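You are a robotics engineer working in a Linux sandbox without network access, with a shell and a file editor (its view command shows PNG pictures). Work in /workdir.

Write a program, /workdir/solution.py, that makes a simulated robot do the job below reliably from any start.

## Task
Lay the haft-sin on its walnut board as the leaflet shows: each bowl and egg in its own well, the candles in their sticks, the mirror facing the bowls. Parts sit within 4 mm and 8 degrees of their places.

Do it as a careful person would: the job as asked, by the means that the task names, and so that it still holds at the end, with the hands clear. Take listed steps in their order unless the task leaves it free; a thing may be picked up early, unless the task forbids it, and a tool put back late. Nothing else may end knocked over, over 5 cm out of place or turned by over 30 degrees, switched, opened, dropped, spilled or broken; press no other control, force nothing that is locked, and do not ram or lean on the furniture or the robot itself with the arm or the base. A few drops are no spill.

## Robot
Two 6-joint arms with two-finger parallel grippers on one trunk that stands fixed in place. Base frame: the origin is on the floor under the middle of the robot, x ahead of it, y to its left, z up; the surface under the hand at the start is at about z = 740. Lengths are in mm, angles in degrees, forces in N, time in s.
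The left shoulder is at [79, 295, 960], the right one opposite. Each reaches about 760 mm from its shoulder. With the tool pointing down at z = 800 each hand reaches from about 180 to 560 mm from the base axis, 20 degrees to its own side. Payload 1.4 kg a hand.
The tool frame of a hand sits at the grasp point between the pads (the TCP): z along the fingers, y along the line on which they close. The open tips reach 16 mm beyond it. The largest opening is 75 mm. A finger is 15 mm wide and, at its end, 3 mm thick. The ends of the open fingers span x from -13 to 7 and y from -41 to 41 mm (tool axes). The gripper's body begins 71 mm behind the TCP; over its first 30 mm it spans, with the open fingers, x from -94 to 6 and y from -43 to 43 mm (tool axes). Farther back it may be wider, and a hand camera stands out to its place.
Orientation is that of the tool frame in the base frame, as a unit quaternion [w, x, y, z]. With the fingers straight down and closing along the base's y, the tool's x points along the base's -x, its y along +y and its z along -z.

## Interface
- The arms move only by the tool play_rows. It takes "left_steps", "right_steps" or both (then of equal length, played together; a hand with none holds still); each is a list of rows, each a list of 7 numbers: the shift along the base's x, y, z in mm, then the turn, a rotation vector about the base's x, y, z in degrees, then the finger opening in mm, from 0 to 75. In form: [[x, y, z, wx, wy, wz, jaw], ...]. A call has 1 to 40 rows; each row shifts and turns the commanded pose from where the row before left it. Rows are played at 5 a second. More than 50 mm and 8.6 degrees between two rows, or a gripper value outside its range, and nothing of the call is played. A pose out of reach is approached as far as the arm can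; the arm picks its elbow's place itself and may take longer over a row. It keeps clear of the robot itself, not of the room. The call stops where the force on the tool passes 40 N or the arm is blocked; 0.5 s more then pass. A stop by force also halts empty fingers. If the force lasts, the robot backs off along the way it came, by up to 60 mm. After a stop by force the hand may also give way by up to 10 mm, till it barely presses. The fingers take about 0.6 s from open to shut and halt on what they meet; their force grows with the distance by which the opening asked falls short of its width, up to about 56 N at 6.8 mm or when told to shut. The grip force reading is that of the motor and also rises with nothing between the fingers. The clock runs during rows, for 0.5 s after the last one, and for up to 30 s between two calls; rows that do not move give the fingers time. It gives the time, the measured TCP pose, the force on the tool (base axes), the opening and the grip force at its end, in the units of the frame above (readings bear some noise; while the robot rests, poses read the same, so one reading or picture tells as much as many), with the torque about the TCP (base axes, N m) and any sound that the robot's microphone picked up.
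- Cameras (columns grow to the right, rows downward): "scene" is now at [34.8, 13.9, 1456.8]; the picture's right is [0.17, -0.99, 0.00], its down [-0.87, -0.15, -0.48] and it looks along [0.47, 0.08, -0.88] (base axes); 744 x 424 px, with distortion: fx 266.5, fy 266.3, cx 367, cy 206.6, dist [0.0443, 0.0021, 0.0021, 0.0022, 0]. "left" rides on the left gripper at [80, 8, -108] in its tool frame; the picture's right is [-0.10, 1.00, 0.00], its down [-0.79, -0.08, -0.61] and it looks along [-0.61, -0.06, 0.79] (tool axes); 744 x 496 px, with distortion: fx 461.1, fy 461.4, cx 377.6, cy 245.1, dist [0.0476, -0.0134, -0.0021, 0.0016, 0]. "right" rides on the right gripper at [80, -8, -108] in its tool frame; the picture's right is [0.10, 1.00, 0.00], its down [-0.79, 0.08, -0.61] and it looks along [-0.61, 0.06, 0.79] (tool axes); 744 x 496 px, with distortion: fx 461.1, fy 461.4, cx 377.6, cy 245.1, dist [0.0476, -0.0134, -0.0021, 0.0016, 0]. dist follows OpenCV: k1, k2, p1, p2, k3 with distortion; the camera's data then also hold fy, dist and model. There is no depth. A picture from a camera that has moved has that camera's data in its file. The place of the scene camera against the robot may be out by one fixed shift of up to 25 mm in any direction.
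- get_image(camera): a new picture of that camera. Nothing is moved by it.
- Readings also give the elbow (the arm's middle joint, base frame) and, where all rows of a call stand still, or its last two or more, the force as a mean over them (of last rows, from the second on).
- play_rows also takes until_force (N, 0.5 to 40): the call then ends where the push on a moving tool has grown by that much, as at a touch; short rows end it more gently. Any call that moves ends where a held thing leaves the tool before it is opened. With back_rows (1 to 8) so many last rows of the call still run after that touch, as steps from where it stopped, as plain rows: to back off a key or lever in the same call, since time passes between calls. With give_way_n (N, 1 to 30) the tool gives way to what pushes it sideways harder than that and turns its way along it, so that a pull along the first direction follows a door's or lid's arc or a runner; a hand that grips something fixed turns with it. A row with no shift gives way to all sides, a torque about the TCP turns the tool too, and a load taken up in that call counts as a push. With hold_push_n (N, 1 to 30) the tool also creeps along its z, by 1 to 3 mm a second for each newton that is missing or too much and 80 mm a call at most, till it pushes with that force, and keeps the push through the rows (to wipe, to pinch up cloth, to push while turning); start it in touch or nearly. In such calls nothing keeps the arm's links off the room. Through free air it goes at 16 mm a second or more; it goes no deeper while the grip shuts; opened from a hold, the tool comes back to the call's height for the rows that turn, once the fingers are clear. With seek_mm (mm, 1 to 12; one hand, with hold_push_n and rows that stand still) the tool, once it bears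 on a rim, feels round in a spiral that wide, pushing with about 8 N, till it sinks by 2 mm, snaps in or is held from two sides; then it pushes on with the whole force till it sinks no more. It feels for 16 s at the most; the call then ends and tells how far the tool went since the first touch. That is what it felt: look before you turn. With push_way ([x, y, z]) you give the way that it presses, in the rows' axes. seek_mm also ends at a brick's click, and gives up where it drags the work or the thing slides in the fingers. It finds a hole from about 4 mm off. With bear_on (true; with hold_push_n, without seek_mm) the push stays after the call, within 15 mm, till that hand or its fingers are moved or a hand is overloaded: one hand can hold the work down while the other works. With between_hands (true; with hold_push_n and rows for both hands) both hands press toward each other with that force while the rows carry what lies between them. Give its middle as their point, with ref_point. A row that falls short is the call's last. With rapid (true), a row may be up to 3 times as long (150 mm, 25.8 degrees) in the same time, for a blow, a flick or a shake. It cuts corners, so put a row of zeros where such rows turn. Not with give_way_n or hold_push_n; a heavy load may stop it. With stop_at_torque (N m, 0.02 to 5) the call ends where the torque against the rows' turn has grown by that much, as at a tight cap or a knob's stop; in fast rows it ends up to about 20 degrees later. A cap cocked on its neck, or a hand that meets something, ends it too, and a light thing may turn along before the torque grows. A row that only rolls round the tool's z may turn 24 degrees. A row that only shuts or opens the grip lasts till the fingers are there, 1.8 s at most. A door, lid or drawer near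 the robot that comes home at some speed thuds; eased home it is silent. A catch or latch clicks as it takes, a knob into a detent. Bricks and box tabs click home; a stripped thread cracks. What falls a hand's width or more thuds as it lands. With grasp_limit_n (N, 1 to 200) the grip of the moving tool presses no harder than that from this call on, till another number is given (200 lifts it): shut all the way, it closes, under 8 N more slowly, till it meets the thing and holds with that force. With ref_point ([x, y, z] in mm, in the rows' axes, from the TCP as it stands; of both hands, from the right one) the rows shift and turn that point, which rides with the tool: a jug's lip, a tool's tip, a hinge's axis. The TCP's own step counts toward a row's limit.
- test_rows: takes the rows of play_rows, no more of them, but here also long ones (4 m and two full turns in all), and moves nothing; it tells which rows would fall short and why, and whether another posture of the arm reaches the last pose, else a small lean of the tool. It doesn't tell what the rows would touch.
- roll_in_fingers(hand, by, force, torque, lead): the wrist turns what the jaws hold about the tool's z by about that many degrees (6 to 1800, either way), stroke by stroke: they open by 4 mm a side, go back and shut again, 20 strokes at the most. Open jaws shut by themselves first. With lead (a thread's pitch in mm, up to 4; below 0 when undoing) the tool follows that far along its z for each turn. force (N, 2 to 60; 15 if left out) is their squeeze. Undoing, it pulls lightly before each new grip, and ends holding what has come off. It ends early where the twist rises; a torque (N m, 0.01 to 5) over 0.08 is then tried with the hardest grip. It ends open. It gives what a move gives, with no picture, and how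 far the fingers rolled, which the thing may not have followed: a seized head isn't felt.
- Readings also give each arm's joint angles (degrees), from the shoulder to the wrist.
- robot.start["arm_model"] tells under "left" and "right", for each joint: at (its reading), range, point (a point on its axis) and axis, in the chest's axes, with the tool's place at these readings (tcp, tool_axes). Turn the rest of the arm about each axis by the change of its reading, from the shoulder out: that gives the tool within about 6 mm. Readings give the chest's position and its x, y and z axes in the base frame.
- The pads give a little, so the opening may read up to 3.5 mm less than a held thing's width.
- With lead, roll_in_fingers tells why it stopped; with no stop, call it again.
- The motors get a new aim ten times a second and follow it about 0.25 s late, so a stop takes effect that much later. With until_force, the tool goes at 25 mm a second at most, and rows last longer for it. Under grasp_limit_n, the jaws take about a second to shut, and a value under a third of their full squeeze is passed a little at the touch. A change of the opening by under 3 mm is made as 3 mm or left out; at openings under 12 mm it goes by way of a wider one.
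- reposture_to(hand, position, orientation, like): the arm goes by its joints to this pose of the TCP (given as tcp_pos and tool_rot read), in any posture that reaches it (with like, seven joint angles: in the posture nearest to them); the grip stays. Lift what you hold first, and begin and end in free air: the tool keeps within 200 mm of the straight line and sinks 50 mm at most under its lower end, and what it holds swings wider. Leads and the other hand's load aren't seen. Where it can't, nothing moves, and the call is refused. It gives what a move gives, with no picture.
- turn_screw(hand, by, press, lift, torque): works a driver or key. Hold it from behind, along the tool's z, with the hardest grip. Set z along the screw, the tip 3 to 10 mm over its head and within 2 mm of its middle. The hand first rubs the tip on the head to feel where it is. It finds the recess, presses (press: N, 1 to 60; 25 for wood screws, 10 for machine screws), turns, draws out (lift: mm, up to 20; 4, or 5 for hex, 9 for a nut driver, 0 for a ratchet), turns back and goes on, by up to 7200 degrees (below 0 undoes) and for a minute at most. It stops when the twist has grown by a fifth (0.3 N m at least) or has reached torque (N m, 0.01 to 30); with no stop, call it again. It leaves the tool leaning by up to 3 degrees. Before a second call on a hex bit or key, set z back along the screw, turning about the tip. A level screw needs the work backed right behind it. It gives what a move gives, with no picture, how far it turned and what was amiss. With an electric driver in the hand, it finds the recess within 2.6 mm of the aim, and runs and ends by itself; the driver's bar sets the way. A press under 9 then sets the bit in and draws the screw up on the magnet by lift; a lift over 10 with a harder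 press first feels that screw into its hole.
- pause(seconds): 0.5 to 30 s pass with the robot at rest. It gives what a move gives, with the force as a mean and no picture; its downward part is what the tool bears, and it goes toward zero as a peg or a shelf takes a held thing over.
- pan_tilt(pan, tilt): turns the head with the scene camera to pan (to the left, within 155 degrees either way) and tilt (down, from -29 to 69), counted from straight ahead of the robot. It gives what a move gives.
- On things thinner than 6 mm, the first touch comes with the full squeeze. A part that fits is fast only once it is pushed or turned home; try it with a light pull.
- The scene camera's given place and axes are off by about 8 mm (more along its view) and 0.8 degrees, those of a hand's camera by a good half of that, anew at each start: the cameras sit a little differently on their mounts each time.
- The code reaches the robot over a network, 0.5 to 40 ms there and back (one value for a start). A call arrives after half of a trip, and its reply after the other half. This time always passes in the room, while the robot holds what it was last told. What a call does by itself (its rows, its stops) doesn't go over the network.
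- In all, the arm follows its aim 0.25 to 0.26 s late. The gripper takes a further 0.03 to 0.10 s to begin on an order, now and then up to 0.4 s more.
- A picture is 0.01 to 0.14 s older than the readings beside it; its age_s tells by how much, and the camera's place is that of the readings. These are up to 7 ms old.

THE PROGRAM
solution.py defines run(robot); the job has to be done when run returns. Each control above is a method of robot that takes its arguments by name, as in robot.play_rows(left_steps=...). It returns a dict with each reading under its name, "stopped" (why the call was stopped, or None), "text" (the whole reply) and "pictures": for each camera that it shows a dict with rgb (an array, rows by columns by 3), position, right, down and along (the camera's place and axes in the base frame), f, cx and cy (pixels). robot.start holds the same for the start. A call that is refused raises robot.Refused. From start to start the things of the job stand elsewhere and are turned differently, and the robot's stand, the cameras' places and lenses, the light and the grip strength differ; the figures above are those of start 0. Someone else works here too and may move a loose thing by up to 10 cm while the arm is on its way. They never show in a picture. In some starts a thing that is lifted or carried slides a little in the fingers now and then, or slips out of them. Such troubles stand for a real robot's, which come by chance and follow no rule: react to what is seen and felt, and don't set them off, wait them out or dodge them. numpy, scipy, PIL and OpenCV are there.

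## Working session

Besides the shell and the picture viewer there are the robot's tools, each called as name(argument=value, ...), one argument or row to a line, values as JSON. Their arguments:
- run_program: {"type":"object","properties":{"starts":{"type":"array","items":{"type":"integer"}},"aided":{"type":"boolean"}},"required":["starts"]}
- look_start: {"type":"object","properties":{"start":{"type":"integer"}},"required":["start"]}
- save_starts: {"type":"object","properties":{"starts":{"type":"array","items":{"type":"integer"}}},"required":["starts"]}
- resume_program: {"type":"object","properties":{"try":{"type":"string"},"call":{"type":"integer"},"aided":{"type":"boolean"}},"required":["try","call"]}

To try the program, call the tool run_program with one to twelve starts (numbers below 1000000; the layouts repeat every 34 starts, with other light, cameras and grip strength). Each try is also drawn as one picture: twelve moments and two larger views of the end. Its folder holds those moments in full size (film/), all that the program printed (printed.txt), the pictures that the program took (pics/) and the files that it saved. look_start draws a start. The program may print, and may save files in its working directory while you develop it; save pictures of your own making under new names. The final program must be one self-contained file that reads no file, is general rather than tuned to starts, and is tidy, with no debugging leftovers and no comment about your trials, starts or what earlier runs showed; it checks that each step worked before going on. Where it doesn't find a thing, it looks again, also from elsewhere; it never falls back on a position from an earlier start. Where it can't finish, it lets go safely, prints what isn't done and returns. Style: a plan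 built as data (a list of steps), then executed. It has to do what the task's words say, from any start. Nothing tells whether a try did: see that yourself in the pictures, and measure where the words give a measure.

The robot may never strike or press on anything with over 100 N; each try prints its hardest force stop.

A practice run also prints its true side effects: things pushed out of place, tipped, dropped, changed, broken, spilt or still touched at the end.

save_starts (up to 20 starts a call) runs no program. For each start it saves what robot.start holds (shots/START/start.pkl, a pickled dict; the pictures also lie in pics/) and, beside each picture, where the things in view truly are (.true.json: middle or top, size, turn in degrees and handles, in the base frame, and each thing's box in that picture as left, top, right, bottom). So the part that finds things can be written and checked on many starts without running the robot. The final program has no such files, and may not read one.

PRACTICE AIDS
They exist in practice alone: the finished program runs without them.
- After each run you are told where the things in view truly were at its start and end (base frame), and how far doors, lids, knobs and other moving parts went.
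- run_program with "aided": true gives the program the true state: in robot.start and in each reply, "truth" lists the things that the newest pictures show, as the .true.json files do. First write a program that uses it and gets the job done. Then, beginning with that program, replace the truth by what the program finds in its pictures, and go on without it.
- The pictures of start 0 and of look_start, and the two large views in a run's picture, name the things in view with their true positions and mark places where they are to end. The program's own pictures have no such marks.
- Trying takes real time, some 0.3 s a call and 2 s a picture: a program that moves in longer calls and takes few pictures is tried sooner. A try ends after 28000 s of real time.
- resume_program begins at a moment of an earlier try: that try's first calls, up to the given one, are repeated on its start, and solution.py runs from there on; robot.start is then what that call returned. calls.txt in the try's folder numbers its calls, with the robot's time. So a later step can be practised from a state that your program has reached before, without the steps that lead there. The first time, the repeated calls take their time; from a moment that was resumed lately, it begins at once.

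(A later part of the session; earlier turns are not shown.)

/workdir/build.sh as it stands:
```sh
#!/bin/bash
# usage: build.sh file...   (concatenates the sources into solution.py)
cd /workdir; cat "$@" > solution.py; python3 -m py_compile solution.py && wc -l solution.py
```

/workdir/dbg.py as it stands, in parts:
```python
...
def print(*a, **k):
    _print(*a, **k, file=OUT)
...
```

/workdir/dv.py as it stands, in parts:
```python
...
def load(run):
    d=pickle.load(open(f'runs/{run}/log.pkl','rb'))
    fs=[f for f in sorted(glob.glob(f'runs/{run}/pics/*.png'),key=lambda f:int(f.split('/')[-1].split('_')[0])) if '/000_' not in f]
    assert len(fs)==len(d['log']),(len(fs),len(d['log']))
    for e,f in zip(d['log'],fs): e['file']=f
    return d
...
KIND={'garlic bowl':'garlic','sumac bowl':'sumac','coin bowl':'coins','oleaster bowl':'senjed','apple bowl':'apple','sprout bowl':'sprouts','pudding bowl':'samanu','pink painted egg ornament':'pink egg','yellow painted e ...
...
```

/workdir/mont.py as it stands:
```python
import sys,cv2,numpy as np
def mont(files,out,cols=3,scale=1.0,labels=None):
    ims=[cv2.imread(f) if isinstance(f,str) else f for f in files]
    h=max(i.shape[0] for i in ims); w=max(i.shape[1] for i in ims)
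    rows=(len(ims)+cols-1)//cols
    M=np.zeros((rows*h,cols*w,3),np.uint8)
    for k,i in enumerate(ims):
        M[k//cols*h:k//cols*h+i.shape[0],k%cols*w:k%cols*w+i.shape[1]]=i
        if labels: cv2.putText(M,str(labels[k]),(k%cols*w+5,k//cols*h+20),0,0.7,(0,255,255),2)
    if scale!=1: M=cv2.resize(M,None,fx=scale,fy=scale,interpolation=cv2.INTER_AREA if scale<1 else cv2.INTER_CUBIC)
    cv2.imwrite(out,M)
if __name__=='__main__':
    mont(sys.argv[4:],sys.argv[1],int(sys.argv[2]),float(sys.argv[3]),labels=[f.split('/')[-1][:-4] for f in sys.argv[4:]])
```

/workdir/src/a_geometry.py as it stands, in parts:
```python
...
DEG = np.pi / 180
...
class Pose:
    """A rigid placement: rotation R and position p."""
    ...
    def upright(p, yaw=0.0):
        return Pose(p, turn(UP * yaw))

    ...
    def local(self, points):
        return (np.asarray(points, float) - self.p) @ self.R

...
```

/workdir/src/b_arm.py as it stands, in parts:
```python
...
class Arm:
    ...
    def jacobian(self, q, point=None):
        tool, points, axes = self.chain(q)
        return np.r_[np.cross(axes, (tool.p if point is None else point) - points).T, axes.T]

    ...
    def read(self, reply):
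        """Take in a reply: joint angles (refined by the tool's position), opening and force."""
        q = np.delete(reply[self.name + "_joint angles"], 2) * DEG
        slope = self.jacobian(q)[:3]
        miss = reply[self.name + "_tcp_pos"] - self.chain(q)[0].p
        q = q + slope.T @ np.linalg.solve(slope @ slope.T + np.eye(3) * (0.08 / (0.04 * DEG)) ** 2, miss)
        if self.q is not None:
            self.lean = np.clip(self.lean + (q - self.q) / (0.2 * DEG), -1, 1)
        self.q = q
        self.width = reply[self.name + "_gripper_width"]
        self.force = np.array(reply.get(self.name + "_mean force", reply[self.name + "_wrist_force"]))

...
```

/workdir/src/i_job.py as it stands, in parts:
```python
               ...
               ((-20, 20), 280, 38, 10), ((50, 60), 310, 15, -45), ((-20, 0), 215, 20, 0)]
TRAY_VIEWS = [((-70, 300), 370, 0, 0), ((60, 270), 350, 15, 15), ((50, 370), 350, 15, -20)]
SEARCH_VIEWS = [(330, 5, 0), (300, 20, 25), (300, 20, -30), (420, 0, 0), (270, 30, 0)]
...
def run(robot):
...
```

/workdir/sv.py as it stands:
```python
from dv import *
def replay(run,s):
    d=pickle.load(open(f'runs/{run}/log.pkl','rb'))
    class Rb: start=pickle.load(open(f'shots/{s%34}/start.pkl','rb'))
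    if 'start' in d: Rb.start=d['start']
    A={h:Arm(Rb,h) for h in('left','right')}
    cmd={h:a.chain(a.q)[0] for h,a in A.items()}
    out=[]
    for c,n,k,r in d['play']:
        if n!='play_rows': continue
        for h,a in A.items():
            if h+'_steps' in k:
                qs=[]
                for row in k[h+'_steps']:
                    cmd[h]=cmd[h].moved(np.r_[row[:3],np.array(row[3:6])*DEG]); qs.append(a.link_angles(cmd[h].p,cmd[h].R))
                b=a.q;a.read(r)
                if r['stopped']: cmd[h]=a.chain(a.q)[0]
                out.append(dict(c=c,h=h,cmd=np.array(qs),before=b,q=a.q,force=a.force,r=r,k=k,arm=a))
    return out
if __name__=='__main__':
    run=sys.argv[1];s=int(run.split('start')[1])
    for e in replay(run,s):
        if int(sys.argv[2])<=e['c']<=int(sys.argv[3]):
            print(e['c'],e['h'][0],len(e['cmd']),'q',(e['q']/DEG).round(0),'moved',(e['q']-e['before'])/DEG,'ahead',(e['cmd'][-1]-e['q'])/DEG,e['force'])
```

View /workdir/v/m.png

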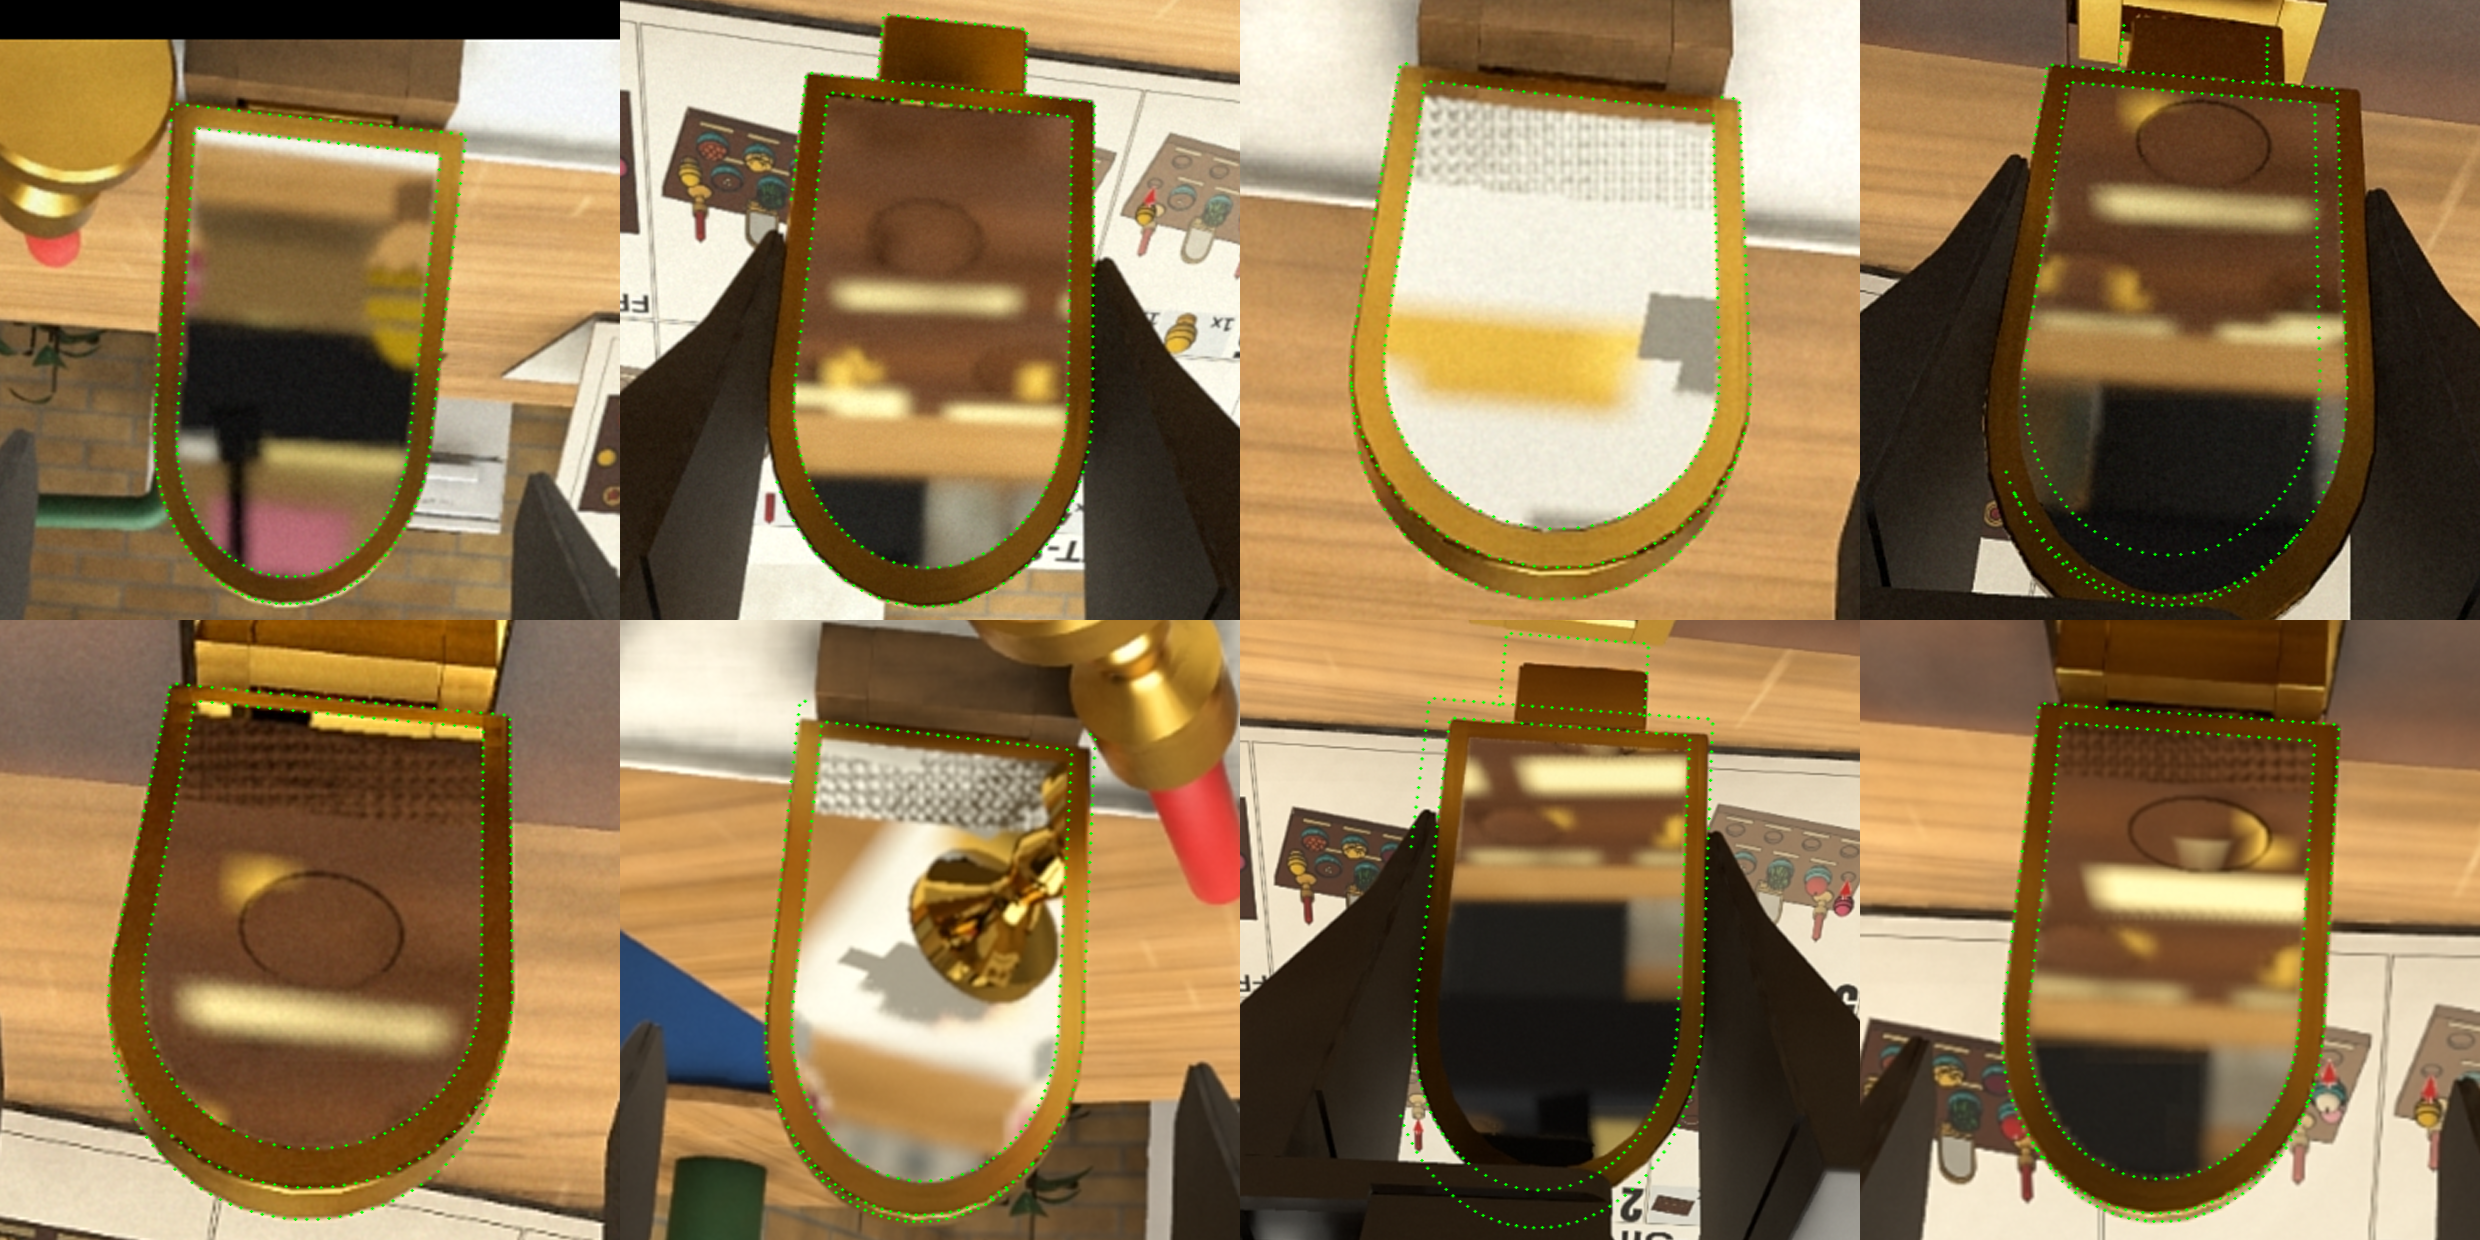

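```bash
cd /workdir && for r in 0 5 33; do echo "--- $r"; awk '/^== (left|right) candle/{p=1} /^== mirror/{p=0} p' runs/016_start$r/log.txt | grep "lower\|press\|==" | head -48 | cut -c1-100; done
```

```text
--- 0
== left candle left 35 left candle 2
  lower  [1.7 0.2 3. ] [-0.3 -1.2  0.3] 0.0 -0.5 -0.4 1.4
  lower  [ 0.6  0.4 -0.5] [-0.2 -0.8  0.3] 0.0 -0.1 0.2 2.2
  lower  [ 0.5  0.5 -1.7] [-0.1 -0.7  0.3] 0.69 -2.1 -0.1 1.8
  lower  [ 1.3  0.7 -3.2] [-0.2 -0.7  0.3] 0.39 -3.7 0.0 2.5
  press  [ 2.3 -0.2  9.3] [-0.3 -0.7  0.2] 0.31 -2.5 -0.6 2.9
  press  [ 1.5 -0.   9.4] [-0.3 -0.8  0.2] 3.61 -0.9 -1.0 4.2
  press  [1.5 0.1 8.4] [-0.2 -0.7  0. ] 5.63 -0.5 -0.8 4.4
  press  [ 3.7 -0.3  7.9] [-0.2 -1.1 -0. ] 7.44 -0.8 -0.2 5.0
  press  [ 2.6 -0.4  6.2] [-0.2 -0.9 -0. ] 8.41 0.3 0.7 4.7
  press  [ 3.6 -0.7  4.9] [-0.3 -1.  -0. ] 9.53 -1.4 1.5 6.4
  press  [ 2.1 -0.3  1.1] [-0.1 -0.5 -0. ] 8.46 -2.0 0.2 4.4
  press  [ 1.9 -0.5 -0.5] [-0.1 -0.5 -0.1] 9.6 -0.4 1.0 5.3
pressed left candle [2.2 0.2 0.8] [-0.  -0.6 -0.1] 0.25
== right candle right 20 right candle 0
  lower  [0.4 0.4 1.1] [-0.1  0.3  0.2] 0.65 -1.8 -1.9 0.7
  lower  [-0.1  0.1 -1.3] [-0.2  0.5  0.2] 0.83 -1.9 -2.0 1.1
  lower  [-0.2 -0.1 -2.2] [-0.3  0.6  0.2] 2.11 -1.8 -1.2 0.6
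  lower  [-0.1 -0.2 -2.2] [-0.3  0.6  0.1] 3.34 -1.4 0.2 1.7
  lower  [-0.1 -0.2 -2.3] [-0.3  0.6  0.1] 4.47 -0.8 -0.7 1.1
  lower  [-0.1 -0.2 -2.4] [-0.3  0.6  0.1] 5.51 -0.8 -1.1 1.2
  lower  [ 0.  -0.2 -2.6] [-0.3  0.6  0.1] 6.45 -0.5 -0.2 1.5
  press  [ 0.6  0.2 10.6] [-0.2  0.6  0.1] 7.7 -0.9 -0.7 1.5
  press  [ 1.3  0.3 10. ] [-0.2  0.4  0. ] 10.12 -0.3 0.7 3.9
pressed right candle [ 0.7 -0.2 10.4] [-0.2  0.4  0.2] 10.25
  lower  [1.3 0.4 3.2] [-0.3  0.6  0.1] 0.0 -4.5 -2.6 -1.7
  lower  [1.6 0.5 2.7] [-0.4  0.6  0.1] 0.0 -7.4 -3.5 -0.2
  lower  [1.5 0.4 2.5] [-0.4  0.6 -0. ] 2.47 -5.0 -3.3 0.5
  lower  [1.6 0.3 2.4] [-0.4  0.6 -0. ] 5.78 -0.6 -1.0 2.3
  lower  [1.5 0.2 2.3] [-0.4  0.6 -0. ] 8.64 0.6 0.4 3.3
  press  [-0.8 -1.1 14. ] [-0.6  1.1 -0. ] 10.54 -1.2 -1.3 4.1
pressed right candle [-0.4 -0.7 15.2] [-0.7  1.1  0. ] 14.28
  lower  [-0.1 -0.3  1.9] [-0.2  0.4  0. ] 0.0 -3.7 -1.5 -1.5
  lower  [-0.  -0.4  1.8] [-0.2  0.4  0. ] 1.2 -3.0 -2.6 -1.9
  lower  [-0.  -0.6  0.9] [-0.2  0.5 -0. ] 2.76 -5.0 -2.4 -0.2
  lower  [-0.  -0.6  0.7] [-0.2  0.5 -0.1] 5.5 -4.5 -2.9 0.2
  lower  [ 0.4 -0.9  0.3] [-0.3  0.4 -0.1] 7.67 -5.7 -2.8 1.4
  press  [ 1.1  0.  14.5] [-0.2  0.4 -0.1] 10.11 -2.9 -1.7 3.8
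pressed right candle [ 3.7  1.5 16.1] [ 0.4 -0.5  0. ] 16.13
  lower  [ 1.1 -0.2  4.6] [ 0.  -0.1  0.1] 0.0 -1.8 -1.2 -1.0
  lower  [ 0.6 -0.5  2.1] [-0.1  0.1  0. ] 0.09 -1.5 -1.8 -0.6
  lower  [-0.6 -1.4 -3.5] [-0.5  0.7  0. ] 0.0 -3.3 -1.7 -2.0
  press  [-0.7 -1.1  9.9] [-0.5  0.7  0. ] 0.13 -1.5 0.1 0.0
  press  [1.9 0.8 9.5] [-0.3  0.3  0. ] 1.62 -0.3 1.1 0.2
  press  [3.4 1.9 9.2] [-0.1 -0.   0. ] 4.01 -1.8 -1.1 0.2
  press  [3.7 2.  8.5] [ 0.  -0.1  0. ] 6.26 1.9 1.0 3.9
  press  [3.4 1.9 6.5] [-0.  -0.   0.1] 7.6 3.8 2.0 4.8
  press  [3.3 1.8 3.4] [-0. -0.  0.] 10.02 3.1 2.0 4.2
--- 5
== left candle left 45 left candle 5
  lower  [ 2.  -0.5  5.5] [-0.3 -1.  -0.1] 0.0 -1.3 -0.1 1.1
  lower  [ 1.4 -0.4  3.5] [-0.3 -0.7 -0.1] 0.72 -1.2 -0.5 0.8
  lower  [ 0.4 -0.1 -1.1] [-0.1 -0.2 -0.2] 0.0 -1.6 0.5 1.3
  lower  [ 0.4 -0.1 -1.2] [-0.1 -0.2 -0.2] 1.05 -1.4 -0.2 1.5
  lower  [ 1.1 -0.3 -2.8] [-0.1 -0.3 -0.2] 0.88 -2.1 0.7 1.7
  press  [ 2.1 -0.5 10.7] [-0.2 -0.4 -0.1] 1.81 -2.2 0.0 2.4
  press  [ 3.  -0.7 10.3] [-0.2 -0.6 -0.1] 3.16 -0.5 -0.2 2.9
  press  [ 2.4 -0.6  9.3] [-0.2 -0.4 -0.1] 5.15 -0.4 0.6 3.4
  press  [ 1.7 -0.5  8.3] [-0.2 -0.4 -0.1] 7.03 -1.0 0.2 3.3
  press  [ 3.1 -0.8  7.1] [-0.2 -0.7 -0.1] 7.55 -1.4 0.2 4.9
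  press  [ 2.2 -0.5  5.9] [-0.2 -0.5 -0.2] 9.09 -1.8 -0.9 4.2
  press  [ 1.5 -0.5  4.2] [-0.2 -0.3 -0.1] 10.46 -1.1 -0.3 4.8
  press  [ 2.6 -0.7  1.5] [-0.2 -0.4 -0.1] 9.89 -1.7 0.0 4.1
  press  [ 2.5 -0.6 -0.1] [-0.2 -0.4 -0.1] 10.52 -1.2 -0.1 5.4
pressed left candle [ 4.1 -0.7  1.9] [-0.1 -0.1 -0.1] 0.8
== right candle right 35 right candle 2
  lower  [3.  0.7 4.6] [ 0.3 -0.5 -0. ] 0.0 -3.4 -1.9 0.8
  lower  [3.2 0.8 4.7] [ 0.3 -0.5 -0. ] 0.0 -4.8 -1.5 -0.6
  lower  [2.4 0.3 0.7] [ 0.1 -0.2 -0. ] 0.0 -4.6 -3.2 -0.1
  lower  [2.1 0.2 0.4] [ 0.1 -0.2 -0. ] 2.31 -0.9 -0.7 0.2
  lower  [ 1.8 -0.1 -1.9] [-0.  0. -0.] 2.3 -2.0 -1.0 0.5
  lower  [ 1.7 -0.2 -2.6] [-0.1  0.1 -0. ] 2.73 -3.2 -1.3 1.4
  press  [ 1.3  0.3 11.7] [-0.1  0.2  0. ] 4.7 -4.5 -3.1 2.3
  press  [ 1.3  0.2 11.5] [-0.1  0.1  0. ] 7.77 -1.4 -1.5 4.0
  press  [1.7 0.3 9.2] [-0.1  0.2  0. ] 8.32 -3.7 -1.2 3.4
  press  [1.3 0.4 9.2] [-0.   0.1  0. ] 11.33 -1.6 -1.8 3.0
  press  [1.9 0.7 7.7] [-0.   0.1  0. ] 12.88 -3.6 -2.7 4.2
  press  [1.8 0.5 7.6] [-0.   0.1  0. ] 15.71 -2.8 -1.4 4.9
  press  [2.1 0.6 7.5] [0. 0. 0.] 18.63 -2.5 -1.5 5.0
pressed right candle [ 3.2 -0.7  9.4] [-0.2  0.  -0. ] 7.94
  lower  [0.8 1.1 2.9] [ 0.2 -0.3  0.3] -0.55 -3.0 -1.2 -0.9
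  lower  [0.4 0.8 1.1] [ 0.1 -0.1  0.4] -0.13 -3.5 -1.1 0.8
  lower  [0.4 0.8 1. ] [ 0.1 -0.1  0.4] 0.15 -4.1 -2.4 1.2
  lower  [0.4 0.9 0.8] [ 0.1 -0.1  0.4] 2.36 -5.1 -2.7 1.9
  lower  [0.5 1.1 0.9] [ 0.1 -0.1  0.4] 4.7 -6.3 -3.5 1.0
  lower  [0.2 0.9 0.6] [ 0.1 -0.1  0.4] 9.11 -3.7 -2.0 2.4
  press  [ 0.2  0.8 15. ] [ 0.1 -0.1  0.4] 11.68 -3.7 -3.0 3.9
pressed right candle [ 1.5  1.7 16.5] [ 0.  -0.1  0.1] 16.51
  lower  [0.6 0.7 1.5] [-0.   0.1  0.2] -0.19 -4.8 -2.6 -1.7
  lower  [0.4 0.6 1.2] [-0.   0.2  0.2] 0.0 -5.9 -2.1 -1.2
  lower  [0.3 0.6 1.1] [-0.   0.2  0.2] 2.45 -4.6 -3.7 0.2
  lower  [0.2 0.5 0.9] [-0.   0.2  0.2] 5.76 -4.0 -2.1 1.3
  lower  [0.3 0.7 1. ] [-0.1  0.2  0.2] 7.31 -6.3 -3.0 1.5
  press  [ 0.4  0.5 15.3] [-0.   0.2  0.2] 9.82 -5.8 -3.2 2.1
  press  [ 1.1  0.9 15.4] [0.  0.  0.1] 12.4 -5.8 -2.7 4.0
pressed right candle [ 3.3  2.9 16.6] [ 0.1 -0.2  0. ] 16.55
  lower  [0.7 0.4 2. ] [-0.5  0.9  0.1] 1.79 -0.6 -1.1 -0.2
--- 33
== left candle right 30 left candle 1
  lower  [1.3 1.9 5.6] [ 1.1 -1.2  0.1] 0.0 -2.1 -1.1 0.4
  lower  [3.8 4.2 7. ] [ 1.4 -1.6  0.2] 0.0 -0.8 -1.0 -0.3
  lower  [3.8 4.3 6.8] [ 1.4 -1.5  0.1] 0.99 -0.7 -0.2 0.2
  lower  [3.4 4.2 6.3] [ 1.4 -1.5  0.1] 4.47 -2.7 -4.2 0.1
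  lower  [2.7 3.5 2.4] [ 1.1 -1.2  0.1] 4.12 -3.8 -3.3 0.2
  lower  [ 1.9  2.5 -2.5] [ 0.8 -0.9  0.2] 2.12 -4.6 -3.9 -0.5
  press  [0.9 1.4 9.9] [ 0.5 -0.5  0.1] 2.46 -2.5 -1.8 1.0
  press  [0.9 1.1 9.7] [ 0.5 -0.6  0.1] 5.73 0.1 0.0 1.3
  press  [1.6 1.9 7.2] [ 0.7 -0.7  0.1] 5.52 -2.0 -2.1 3.4
  press  [1.3 1.6 6.3] [ 0.7 -0.7  0.1] 8.04 -6.0 -5.6 1.0
  press  [1.5 1.9 6.2] [ 0.6 -0.7  0.1] 10.59 0.2 0.3 3.0
  press  [1.2 1.7 5.2] [ 0.6 -0.6  0.1] 12.37 -3.3 -3.1 4.0
  press  [1.8 2.3 4. ] [ 0.7 -0.7  0.1] 13.88 0.9 -0.2 5.6
  press  [1.1 1.7 2.9] [ 0.6 -0.6  0.1] 15.9 -3.5 -4.5 3.7
  press  [1.2 1.9 1.8] [ 0.5 -0.6  0.1] 18.12 -1.3 -1.3 4.6
pressed left candle [2.3 2.6 5.1] [ 0.6 -0.7  0.1] 4.37
  lower  [2.3 2.3 2.4] [-0.2  0.2 -0. ] -1.82 -0.2 -1.3 -1.5
  lower  [2.1 2.5 2.3] [-0.2  0.2 -0. ] 0.21 0.1 -2.0 -1.4
  lower  [1.7 1.9 1.2] [-0.3  0.3 -0. ] 2.73 -3.4 -3.8 -3.1
  lower  [ 0.1  0.4 -2.2] [-0.6  0.7 -0. ] 2.7 -4.6 -3.9 -1.4
  lower  [-0.7 -0.3 -7.3] [-0.9  1.  -0. ] 0.3 -4.5 -4.3 -1.7
  press  [0.7 0.8 5.1] [-0.8  0.9 -0. ] 3.46 1.6 1.4 1.1
  press  [2.2 2.3 4.9] [-0.6  0.7 -0. ] 6.16 2.5 1.5 4.0
  press  [3.3 3.3 4.3] [-0.3  0.4 -0. ] 8.9 -0.8 0.2 3.5
  press  [3.2 3.2 4.1] [-0.4  0.4 -0. ] 12.27 0.1 0.1 3.6
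  press  [2.1 2.4 3.4] [-0.5  0.6  0. ] 14.53 -1.8 -1.4 3.0
  press  [2.2 2.4 3.1] [-0.6  0.7 -0. ] 17.45 1.2 1.0 4.6
  press  [0.6 1.  0.3] [-0.8  1.   0. ] 17.7 -1.3 -0.9 4.0
pressed left candle [0.1 0.5 1.8] [-0.5  0.6  0. ] 1.67
== right candle right 20 right candle 0
  lower  [ 0.1 -0.2 -1.1] [ 0.2 -0.6  0.7] 1.31 -1.1 -1.4 1.2
  lower  [-0.  -0.4 -1.6] [ 0.2 -0.5  0.7] 3.29 -2.4 -0.4 1.9
  lower  [-0.  -0.3 -2. ] [ 0.2 -0.5  0.7] 4.86 -1.6 -0.4 2.6
  lower  [-0.  -0.2 -2.1] [ 0.2 -0.5  0.6] 6.31 -2.4 -0.1 1.8
  lower  [ 0.5 -0.  -3.1] [ 0.2 -0.5  0.6] 6.63 -0.9 -0.6 1.7
  press  [1.5 0.6 9.1] [ 0.3 -0.5  0.5] 6.58 -1.7 -1.0 3.5
  press  [0.8 0.3 8.4] [ 0.3 -0.5  0.1] 8.97 -0.6 -0.7 4.3
  press  [1.2 0.5 7.1] [ 0.3 -0.5  0. ] 10.77 -0.4 -1.8 4.1
  press  [1.  0.4 5.6] [ 0.3 -0.4  0. ] 12.18 -1.0 -0.7 5.2
  press  [1.1 0.4 3.9] [ 0.2 -0.3  0. ] 13.44 -0.5 -0.4 4.5
  press  [1.3 0.7 0.8] [ 0.2 -0.3  0.1] 13.26 -0.2 0.6 5.2
  press  [ 1.1  0.6 -2.3] [ 0.1 -0.1  0.1] 13.11 -0.8 -0.8 5.4
pressed right candle [ 0.8 -0.7 -1.3] [ 0.1 -0.1  0.1] -1.69
```

```bash
cd /workdir && export OMP_NUM_THREADS=1 && cat > t.py <<'E'
from sv import *
for run in('016_start5','016_start0','016_start33'):
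    E=replay(run,int(run.split('start')[1]))
    for h in('left','right'):
        X=[];Y=[]
        p=None
        for e in E:
            if e['h']!=h: continue
            a=e['arm'];J=a.jacobian(e['q']);J[:3]/=1000
            w=np.r_[e['r'][h+'_wrist_force'],e['r'][h+'_moment']]
            cur=((e['cmd'][-1]-e['q'])/DEG,-J.T@w,e['q'])
            if p and np.abs(cur[2]-p[2]).max()<3*DEG and cur[2][2]>60*DEG: X.append(cur[0]-p[0]);Y.append(cur[1]-p[1])
            p=cur
        X=np.array(X);Y=np.array(Y)
        k=(X*Y).sum(0)/(X*X).sum(0);print(run,h,'Nm/deg',np.round(k,3),'corr',np.round([np.corrcoef(X[:,i],Y[:,i])[0,1] for i in range(6)],2))
E
python3 t.py; python3 sv.py 016_start5 300 325 | cut -c1-220
```

```text
016_start5 left Nm/deg [0.32 0.55 0.9  0.07 0.05 0.05] corr [0.14 0.66 0.7  0.15 0.17 0.57]
016_start5 right Nm/deg [0.26 0.45 0.91 0.15 0.07 0.09] corr [0.21 0.64 0.82 0.34 0.27 0.71]
016_start0 left Nm/deg [0.17 0.59 0.87 0.03 0.03 0.05] corr [0.1  0.69 0.76 0.09 0.09 0.5 ]
016_start0 right Nm/deg [0.3  0.53 0.82 0.15 0.   0.06] corr [0.13 0.64 0.65 0.37 0.01 0.62]
016_start33 left Nm/deg [0.   0.73 0.81 0.06 0.05 0.04] corr [0.   0.74 0.72 0.15 0.21 0.37]
016_start33 right Nm/deg [ 0.68  0.58  0.87 -0.03  0.05  0.06] corr [ 0.35  0.54  0.73 -0.07  0.2   0.48]
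300 r 2 q [ 42.  79.  27.  44. 116.  34.] moved [ 0.03  0.33 -0.62  0.25 -0.02  0.01] ahead [-0.01 -0.38 -1.05 -0.01  1.74 -0.18] [-0.7  0.5 -1.1]
301 r 3 q [ 42.  79.  26.  45. 116.  34.] moved [-0.03  0.52 -0.99  0.87  0.02  0.09] ahead [ 0.05 -1.95 -0.27 -0.56  1.82 -0.2 ] [ 1.5  1.5 -3.1]
302 r 2 q [ 42.  79.  26.  45. 116.  34.] moved [ 0.03 -0.18  0.33 -0.17 -0.01 -0.  ] ahead [ 0.04 -1.89 -0.92 -0.34  1.9  -0.13] [ 1.8  2.3 -2.2]
303 r 2 q [ 42.  80.  24.  46. 116.  34.] moved [ 0.04  1.01 -2.1   1.1   0.21 -0.  ] ahead [ 0.02 -3.04  1.18 -1.93  1.77 -0.08] [ 3.6  3.  -3. ]
304 r 4 q [ 42.  77.  30.  43. 117.  34.] moved [-0.01 -2.83  6.36 -2.84  0.1  -0.1 ] ahead [ 0.06 -0.35 -5.18  2.96  1.4   0.06] [-1.4 -1.3 -3.6]
306 r 7 q [ 42.  78.  28.  43. 116.  34.] moved [-0.06  0.71 -2.25  0.07 -0.2   0.19] ahead [ 0.13 -2.06 -2.93 -1.61 -0.31  0.39] [ 0.8  0.9 -2.6]
307 r 4 q [ 42.  78.  29.  43. 116.  34.] moved [ 0.05 -0.37  0.66 -0.32  0.02 -0.1 ] ahead [ 0.08 -1.28 -3.59  0.67 -0.55 -0.37] [-0.4 -0.6 -2.1]
308 r 2 q [ 42.  78.  28.  43. 116.  34.] moved [-0.01  0.28 -0.58  0.27 -0.11  0.01] ahead [ 0.11 -1.34 -3.01  0.59 -0.66 -0.26] [-0.6  0.5 -2.9]
309 r 2 q [ 42.  78.  27.  44. 116.  34.] moved [ 0.02  0.59 -0.61  1.   -0.2   0.  ] ahead [ 0.09 -1.7  -2.4  -0.1  -0.62 -0.18] [-2.2 -2.3 -2.7]
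310 r 4 q [ 42.  79.  26.  44. 116.  34.] moved [ 0.01  0.18 -1.72  0.19  0.1   0.  ] ahead [ 0.09 -2.11 -0.68 -1.1   1.48 -0.12] [ 2.2  1.9 -3.3]
311 r 5 q [ 42.  78.  27.  45. 116.  34.] moved [ 0.01 -0.28  1.59  0.67 -0.01 -0.09] ahead [ 0.08  0.72 -2.26 -0.16 -0.31  0.03] [-4.2 -4.1 -0.5]
312 r 4 q [ 42.  77.  29.  43. 116.  34.] moved [-0.1  -1.49  2.21 -1.88 -0.1   0.1 ] ahead [ 0.    0.29 -4.49  0.23 -0.34  0.56] [ 0.3  0.6 -1.8]
313 r 3 q [ 42.  78.  26.  44. 116.  34.] moved [ 0.03  1.42 -3.    0.69 -0.01  0.1 ] ahead [ 0.   -0.88 -1.49 -1.76 -0.47  0.33] [ 1.7  1.4 -1.7]
314 r 4 q [ 42.  77.  30.  43. 116.  33.] moved [-0.02 -1.08  3.12 -1.12  0.02 -0.21] ahead [ 0.06  1.32 -4.41  1.68 -0.21 -0.24] [-2.8 -1.7 -1.3]
315 r 5 q [ 42.  78.  27.  43. 116.  34.] moved [ 0.03  0.75 -2.2   0.87 -0.02  0.21] ahead [ 0.05 -1.88 -2.41 -1.54  0.02  0.38] [ 0.9  1.8 -2.1]
317 r 4 q [ 42.  78.  28.  43. 116.  34.] moved [-0.03 -0.18  0.82 -0.68  0.01 -0.1 ] ahead [-0.06  0.3  -3.23 -0.52  0.17 -0.3 ] [-2.4 -0.4 -2. ]
318 r 3 q [ 42.  79.  25.  45. 116.  34.] moved [-0.05  1.6  -3.52  1.78  0.01  0.  ] ahead [ 0.04 -2.75  0.28 -1.5   1.6  -0.21] [ 2.1  1.6 -3.4]
319 r 4 q [ 42.  77.  30.  44. 116.  33.] moved [ 0.24 -2.27  4.88 -0.68  0.2  -0.1 ] ahead [ 0.13 -0.57 -4.6   1.28  1.53 -0.03] [-1.8 -1.9 -3. ]
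320 r 6 q [ 42.  77.  29.  43. 116.  34.] moved [-0.21  0.11 -0.89 -1.29 -0.2   0.1 ] ahead [-0.04 -0.66 -3.71 -0.67 -0.32  0.49] [-0.6  0.4 -3.4]
321 r 3 q [ 42.  77.  28.  42. 116.  34.] moved [-0.01  0.11 -0.36 -0.19 -0.01  0.01] ahead [ 0.01  0.09 -3.36 -0.37 -0.37  0.37] [-0.4 -0.9 -0.7]
322 r 3 q [ 42.  77.  29.  42. 116.  34.] moved [-0.   -0.26  0.51 -0.21 -0.    0.  ] ahead [ 0.04  0.56 -3.87  0.65 -0.11  0.3 ] [ 1.2 -0.2 -1.5]
323 r 2 q [ 42.  78.  28.  43. 116.  34.] moved [-0.01  0.62 -1.27  0.64  0.01 -0.11] ahead [ 0.07  0.14 -2.6   0.29  0.08 -0.25] [-0.2  0.3 -1.5]
324 r 2 q [ 42.  77.  30.  42. 116.  34.] moved [ 0.03 -0.95  1.97 -0.91  0.1   0.1 ] ahead [ 0.05  1.28 -4.2   1.61  0.12  0.41] [-1.7 -2.  -1.9]
325 r 2 q [ 42.  77.  29.  42. 116.  33.] moved [-0.03  0.43 -0.87  0.52 -0.09 -0.1 ] ahead [ 0.09  1.07 -3.46  1.18 -0.26 -0.25] [-1.6 -2.2 -2.2]
```

```bash
cd /workdir && export OMP_NUM_THREADS=1 && python3 -c "
from dv import *
L=load('016_start5')['log']
mont([L[i]['file'] for i in(7,8,9,16,17,18,0,1,10)],'v/m.png',3,1,[7,8,9,16,17,18,0,1,10])
for s in (0,1,2,3,4,5,6,7):
    T=[]
    for c in('scene','left','right'):
        j=json.load(open(f'shots/{s}/pics/000_{c}.true.json'));j=j if isinstance(j,list) else j['things']
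        for t in j:
            if not any(u['name']==t['name'] and u['centre']==t['centre'] for u in T): T.append(t)
    B=[t for t in T if 'board' in t['name']][0];b=Pose.upright(np.array(B['centre'])+[0,0,11],(B['yaw']+90)*DEG)
    print(s,b.p[:2],round(b.yaw/DEG),[(KIND.get(t['name'],t['name'])[:9],*[int(x) for x in b.local(t['centre'])[:2]]) for t in T if t is not B])
"
```

```text
0 [420.  90.] 0 [('garlic', -92, 272), ('sumac', -29, 404), ('coins', 70, 297), ('senjed', -105, 357), ('apple', -5, 250), ('sprouts', 53, 402), ('samanu', -17, 327), ('pink egg', -98, -354), ('stick', -15, -229), ('candle', 65, -230), ('yellow eg', -94, -254), ('stick', -21, -385), ('candle', 59, -390), ('foot', 2, -303), ('mirror', 75, -311)]
1 [416.  93.] -5 [('garlic', -107, 267), ('sumac', -35, 394), ('coins', 55, 280), ('senjed', -115, 353), ('apple', -22, 238), ('sprouts', 56, 411), ('samanu', -29, 316), ('pink egg', -46, -373), ('stick', 19, -239), ('candle', 99, -230), ('yellow eg', -55, -273), ('stick', 33, -394), ('candle', 113, -389), ('foot', 39, -324), ('mirror', 119, -308)]
2 [516. 101.] 0 [('garlic', -95, 267), ('sumac', -8, 384), ('senjed', -92, 353), ('apple', -15, 229), ('sprouts', 72, 346), ('samanu', -11, 307), ('pink egg', -80, -373), ('stick', 0, -246), ('candle', 80, -246), ('yellow eg', -78, -273), ('stick', -17, -389), ('candle', 77, -406), ('foot', -1, -324), ('mirror', 92, -326), ('cream bow', -11, 307)]
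3 [475.  99.] -2 [('garlic', -113, 269), ('sumac', -30, 390), ('coins', 50, 267), ('senjed', -113, 355), ('apple', -31, 234), ('sprouts', 68, 381), ('samanu', -30, 312), ('pink egg', -91, -374), ('stick', -13, -247), ('candle', 66, -245), ('yellow eg', -91, -274), ('stick', 16, -401), ('candle', 65, -405), ('foot', -13, -325), ('mirror', 79, -326)]
4 [502.  88.] 3 [('garlic', -32, 280), ('sumac', 57, 394), ('coins', 131, 268), ('senjed', -26, 365), ('apple', 46, 238), ('sprouts', 161, 380), ('samanu', 52, 316), ('pink egg', -83, -359), ('stick', 1, -236), ('candle', 81, -239), ('yellow eg', -77, -259), ('stick', -7, -392), ('candle', 72, -399), ('foot', -2, -314), ('mirror', 90, -320)]
5 [472.  84.] 1 [('garlic', -69, 298), ('sumac', 24, 410), ('senjed', -61, 383), ('apple', 8, 254), ('sprouts', 124, 398), ('samanu', 15, 332), ('pink egg', -91, -357), ('stick', -11, -230), ('candle', 68, -230), ('yellow eg', -89, -257), ('stick', -13, -386), ('candle', 66, -390), ('foot', 10, -293), ('mirror', 80, -310), ('cream bow', 15, 332)]
6 [456. -10.] -1 [('garlic', -87, 272), ('sumac', -3, 391), ('coins', 76, 269), ('senjed', -86, 358), ('apple', -6, 235), ('sprouts', 87, 388), ('samanu', -4, 313), ('pink egg', -62, -366), ('stick', 13, -236), ('candle', 93, -233), ('yellow eg', -64, -266), ('stick', 6, -386), ('candle', 95, -393), ('foot', 38, -327), ('mirror', 107, -313)]
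7 [415.  48.] 1 [('garlic', -94, 282), ('sumac', -2, 396), ('coins', 68, 268), ('senjed', -86, 367), ('apple', -15, 240), ('sprouts', 99, 345), ('samanu', -9, 318), ('pink egg', -113, -361), ('stick', -20, -243), ('candle', 59, -251), ('yellow eg', -100, -261), ('stick', -13, -415), ('candle', 39, -409), ('foot', -29, -320), ('mirror', 63, -332)]
```

View /workdir/v/m.png

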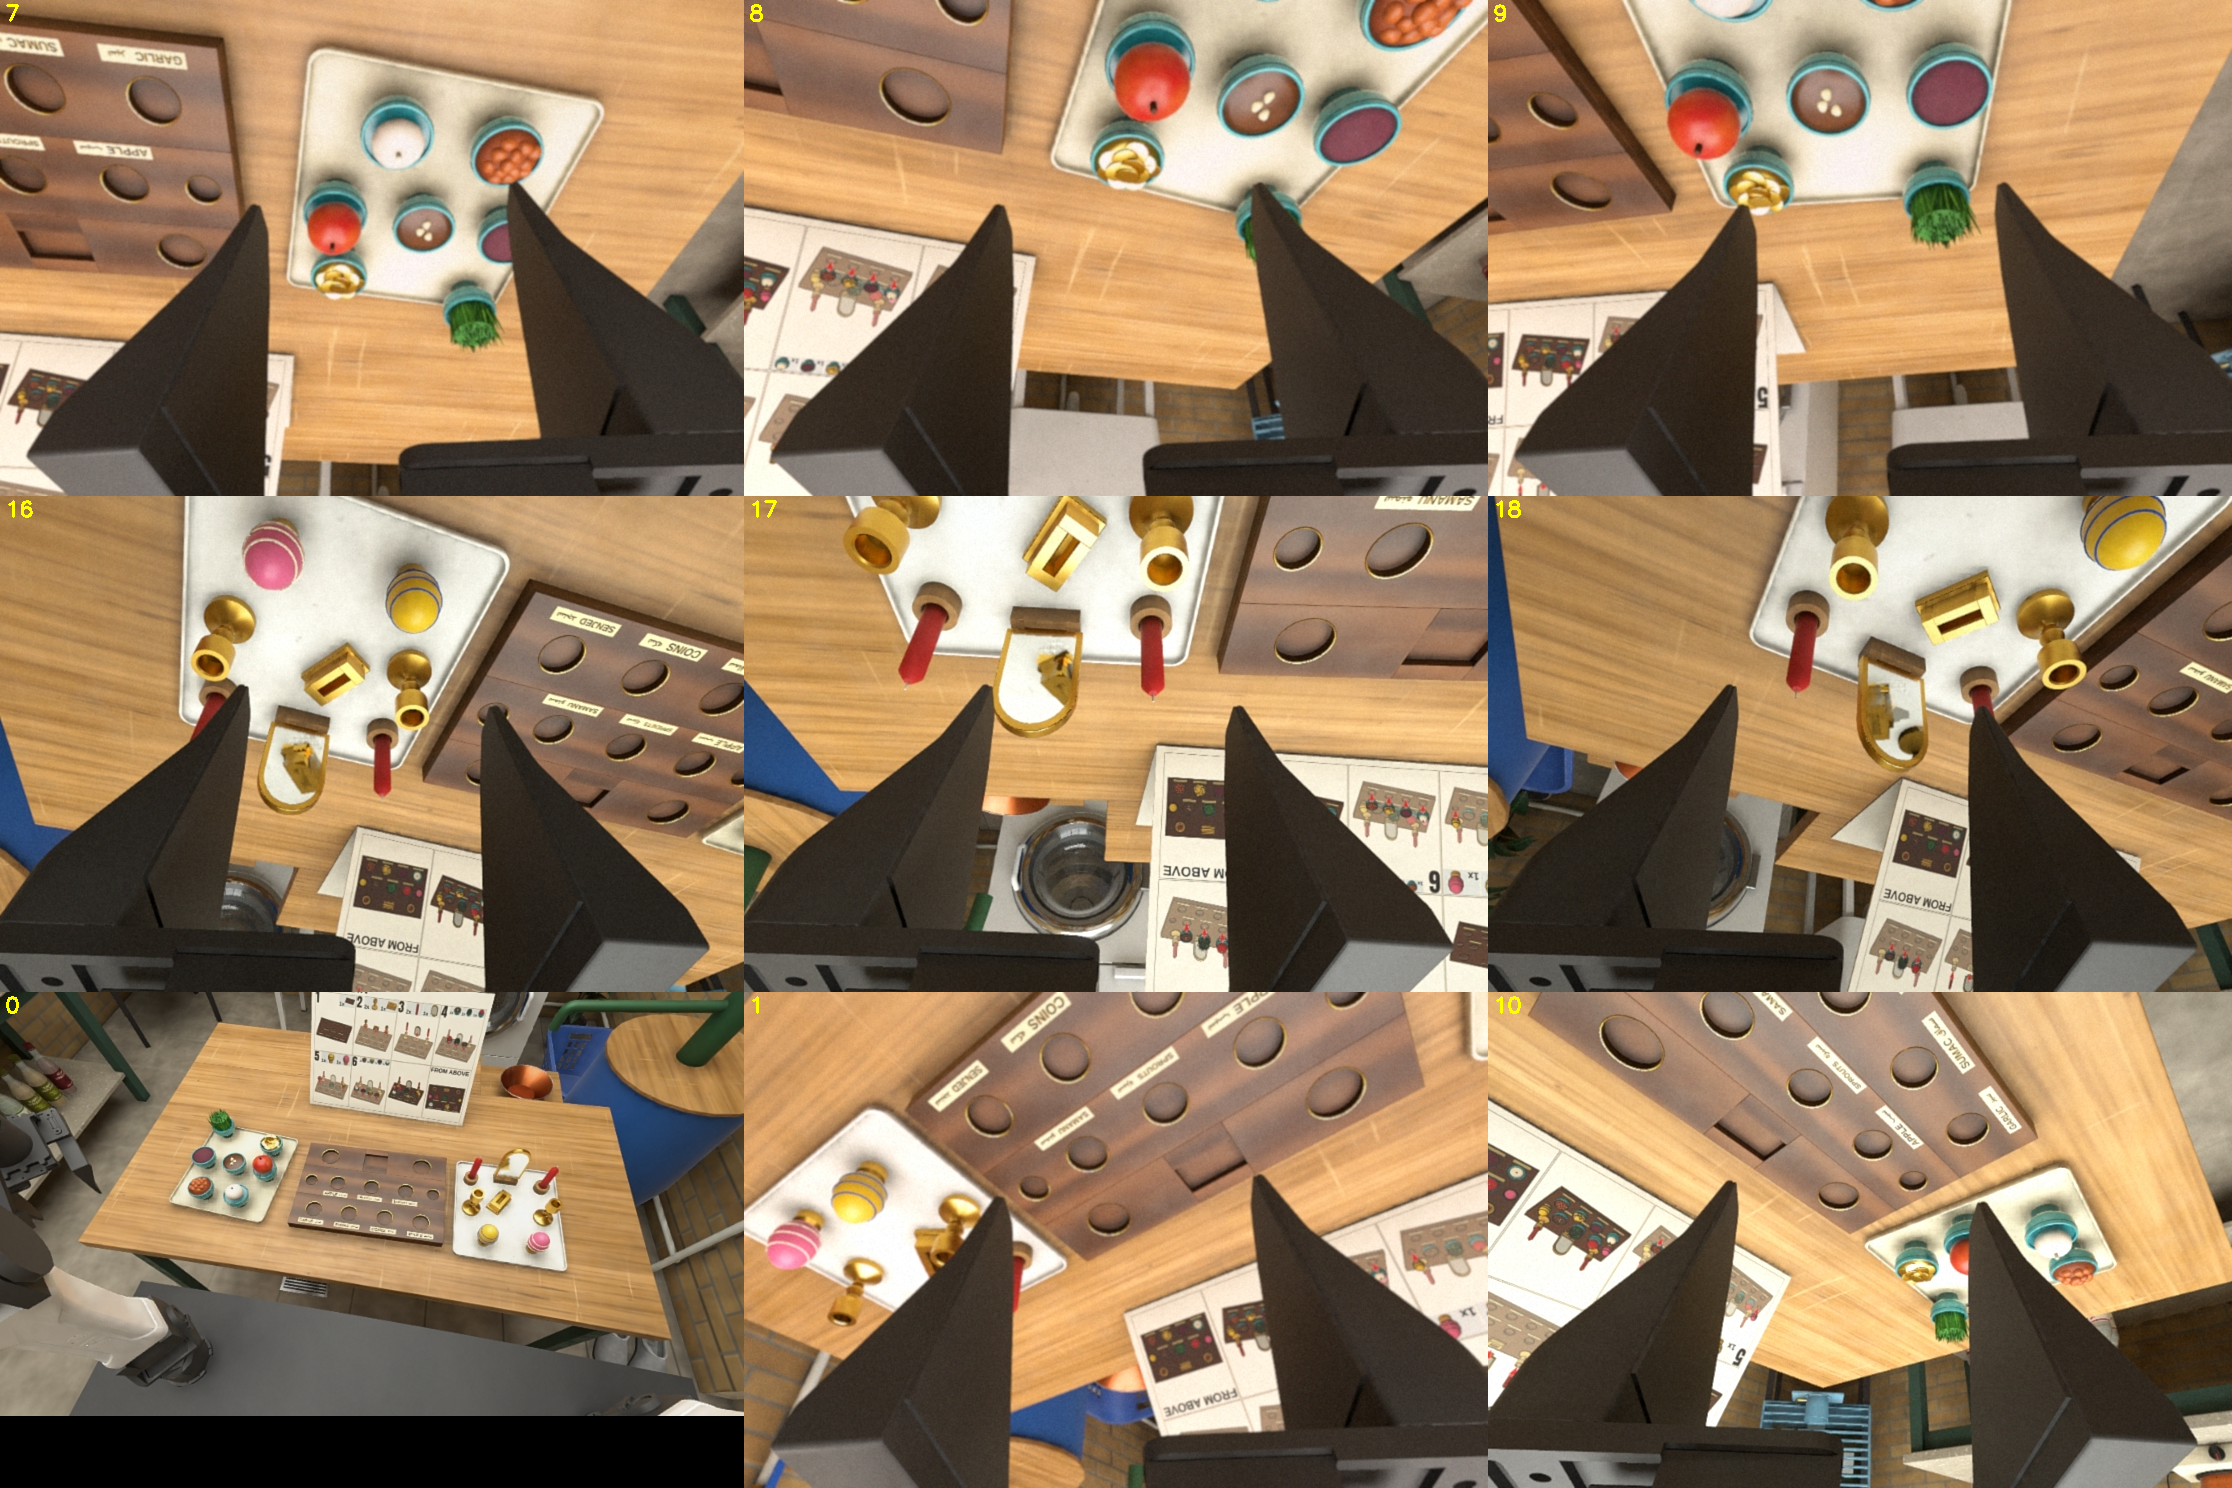

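```bash
cd /workdir && python3 - <<'E'
import re
s=open('src/i_job.py').read()
s=s.replace("TRAY_VIEWS = [((-70, 300), 370, 0, 0), ((60, 270), 350, 15, 15), ((50, 370), 350, 15, -20)]",
"TRAY_VIEWS = [((-60, 320), 380, 0, 0), ((70, 280), 350, 15, 15), ((70, 380), 350, 15, -20), ((-30, 360), 360, 20, 10)]")
open('src/i_job.py','w').write(s)
E
cat > exp1.py <<'E'

PLAN = []
E
./build.sh src/*.py exp1.py dbg.py
```

```text
1488 solution.py
```

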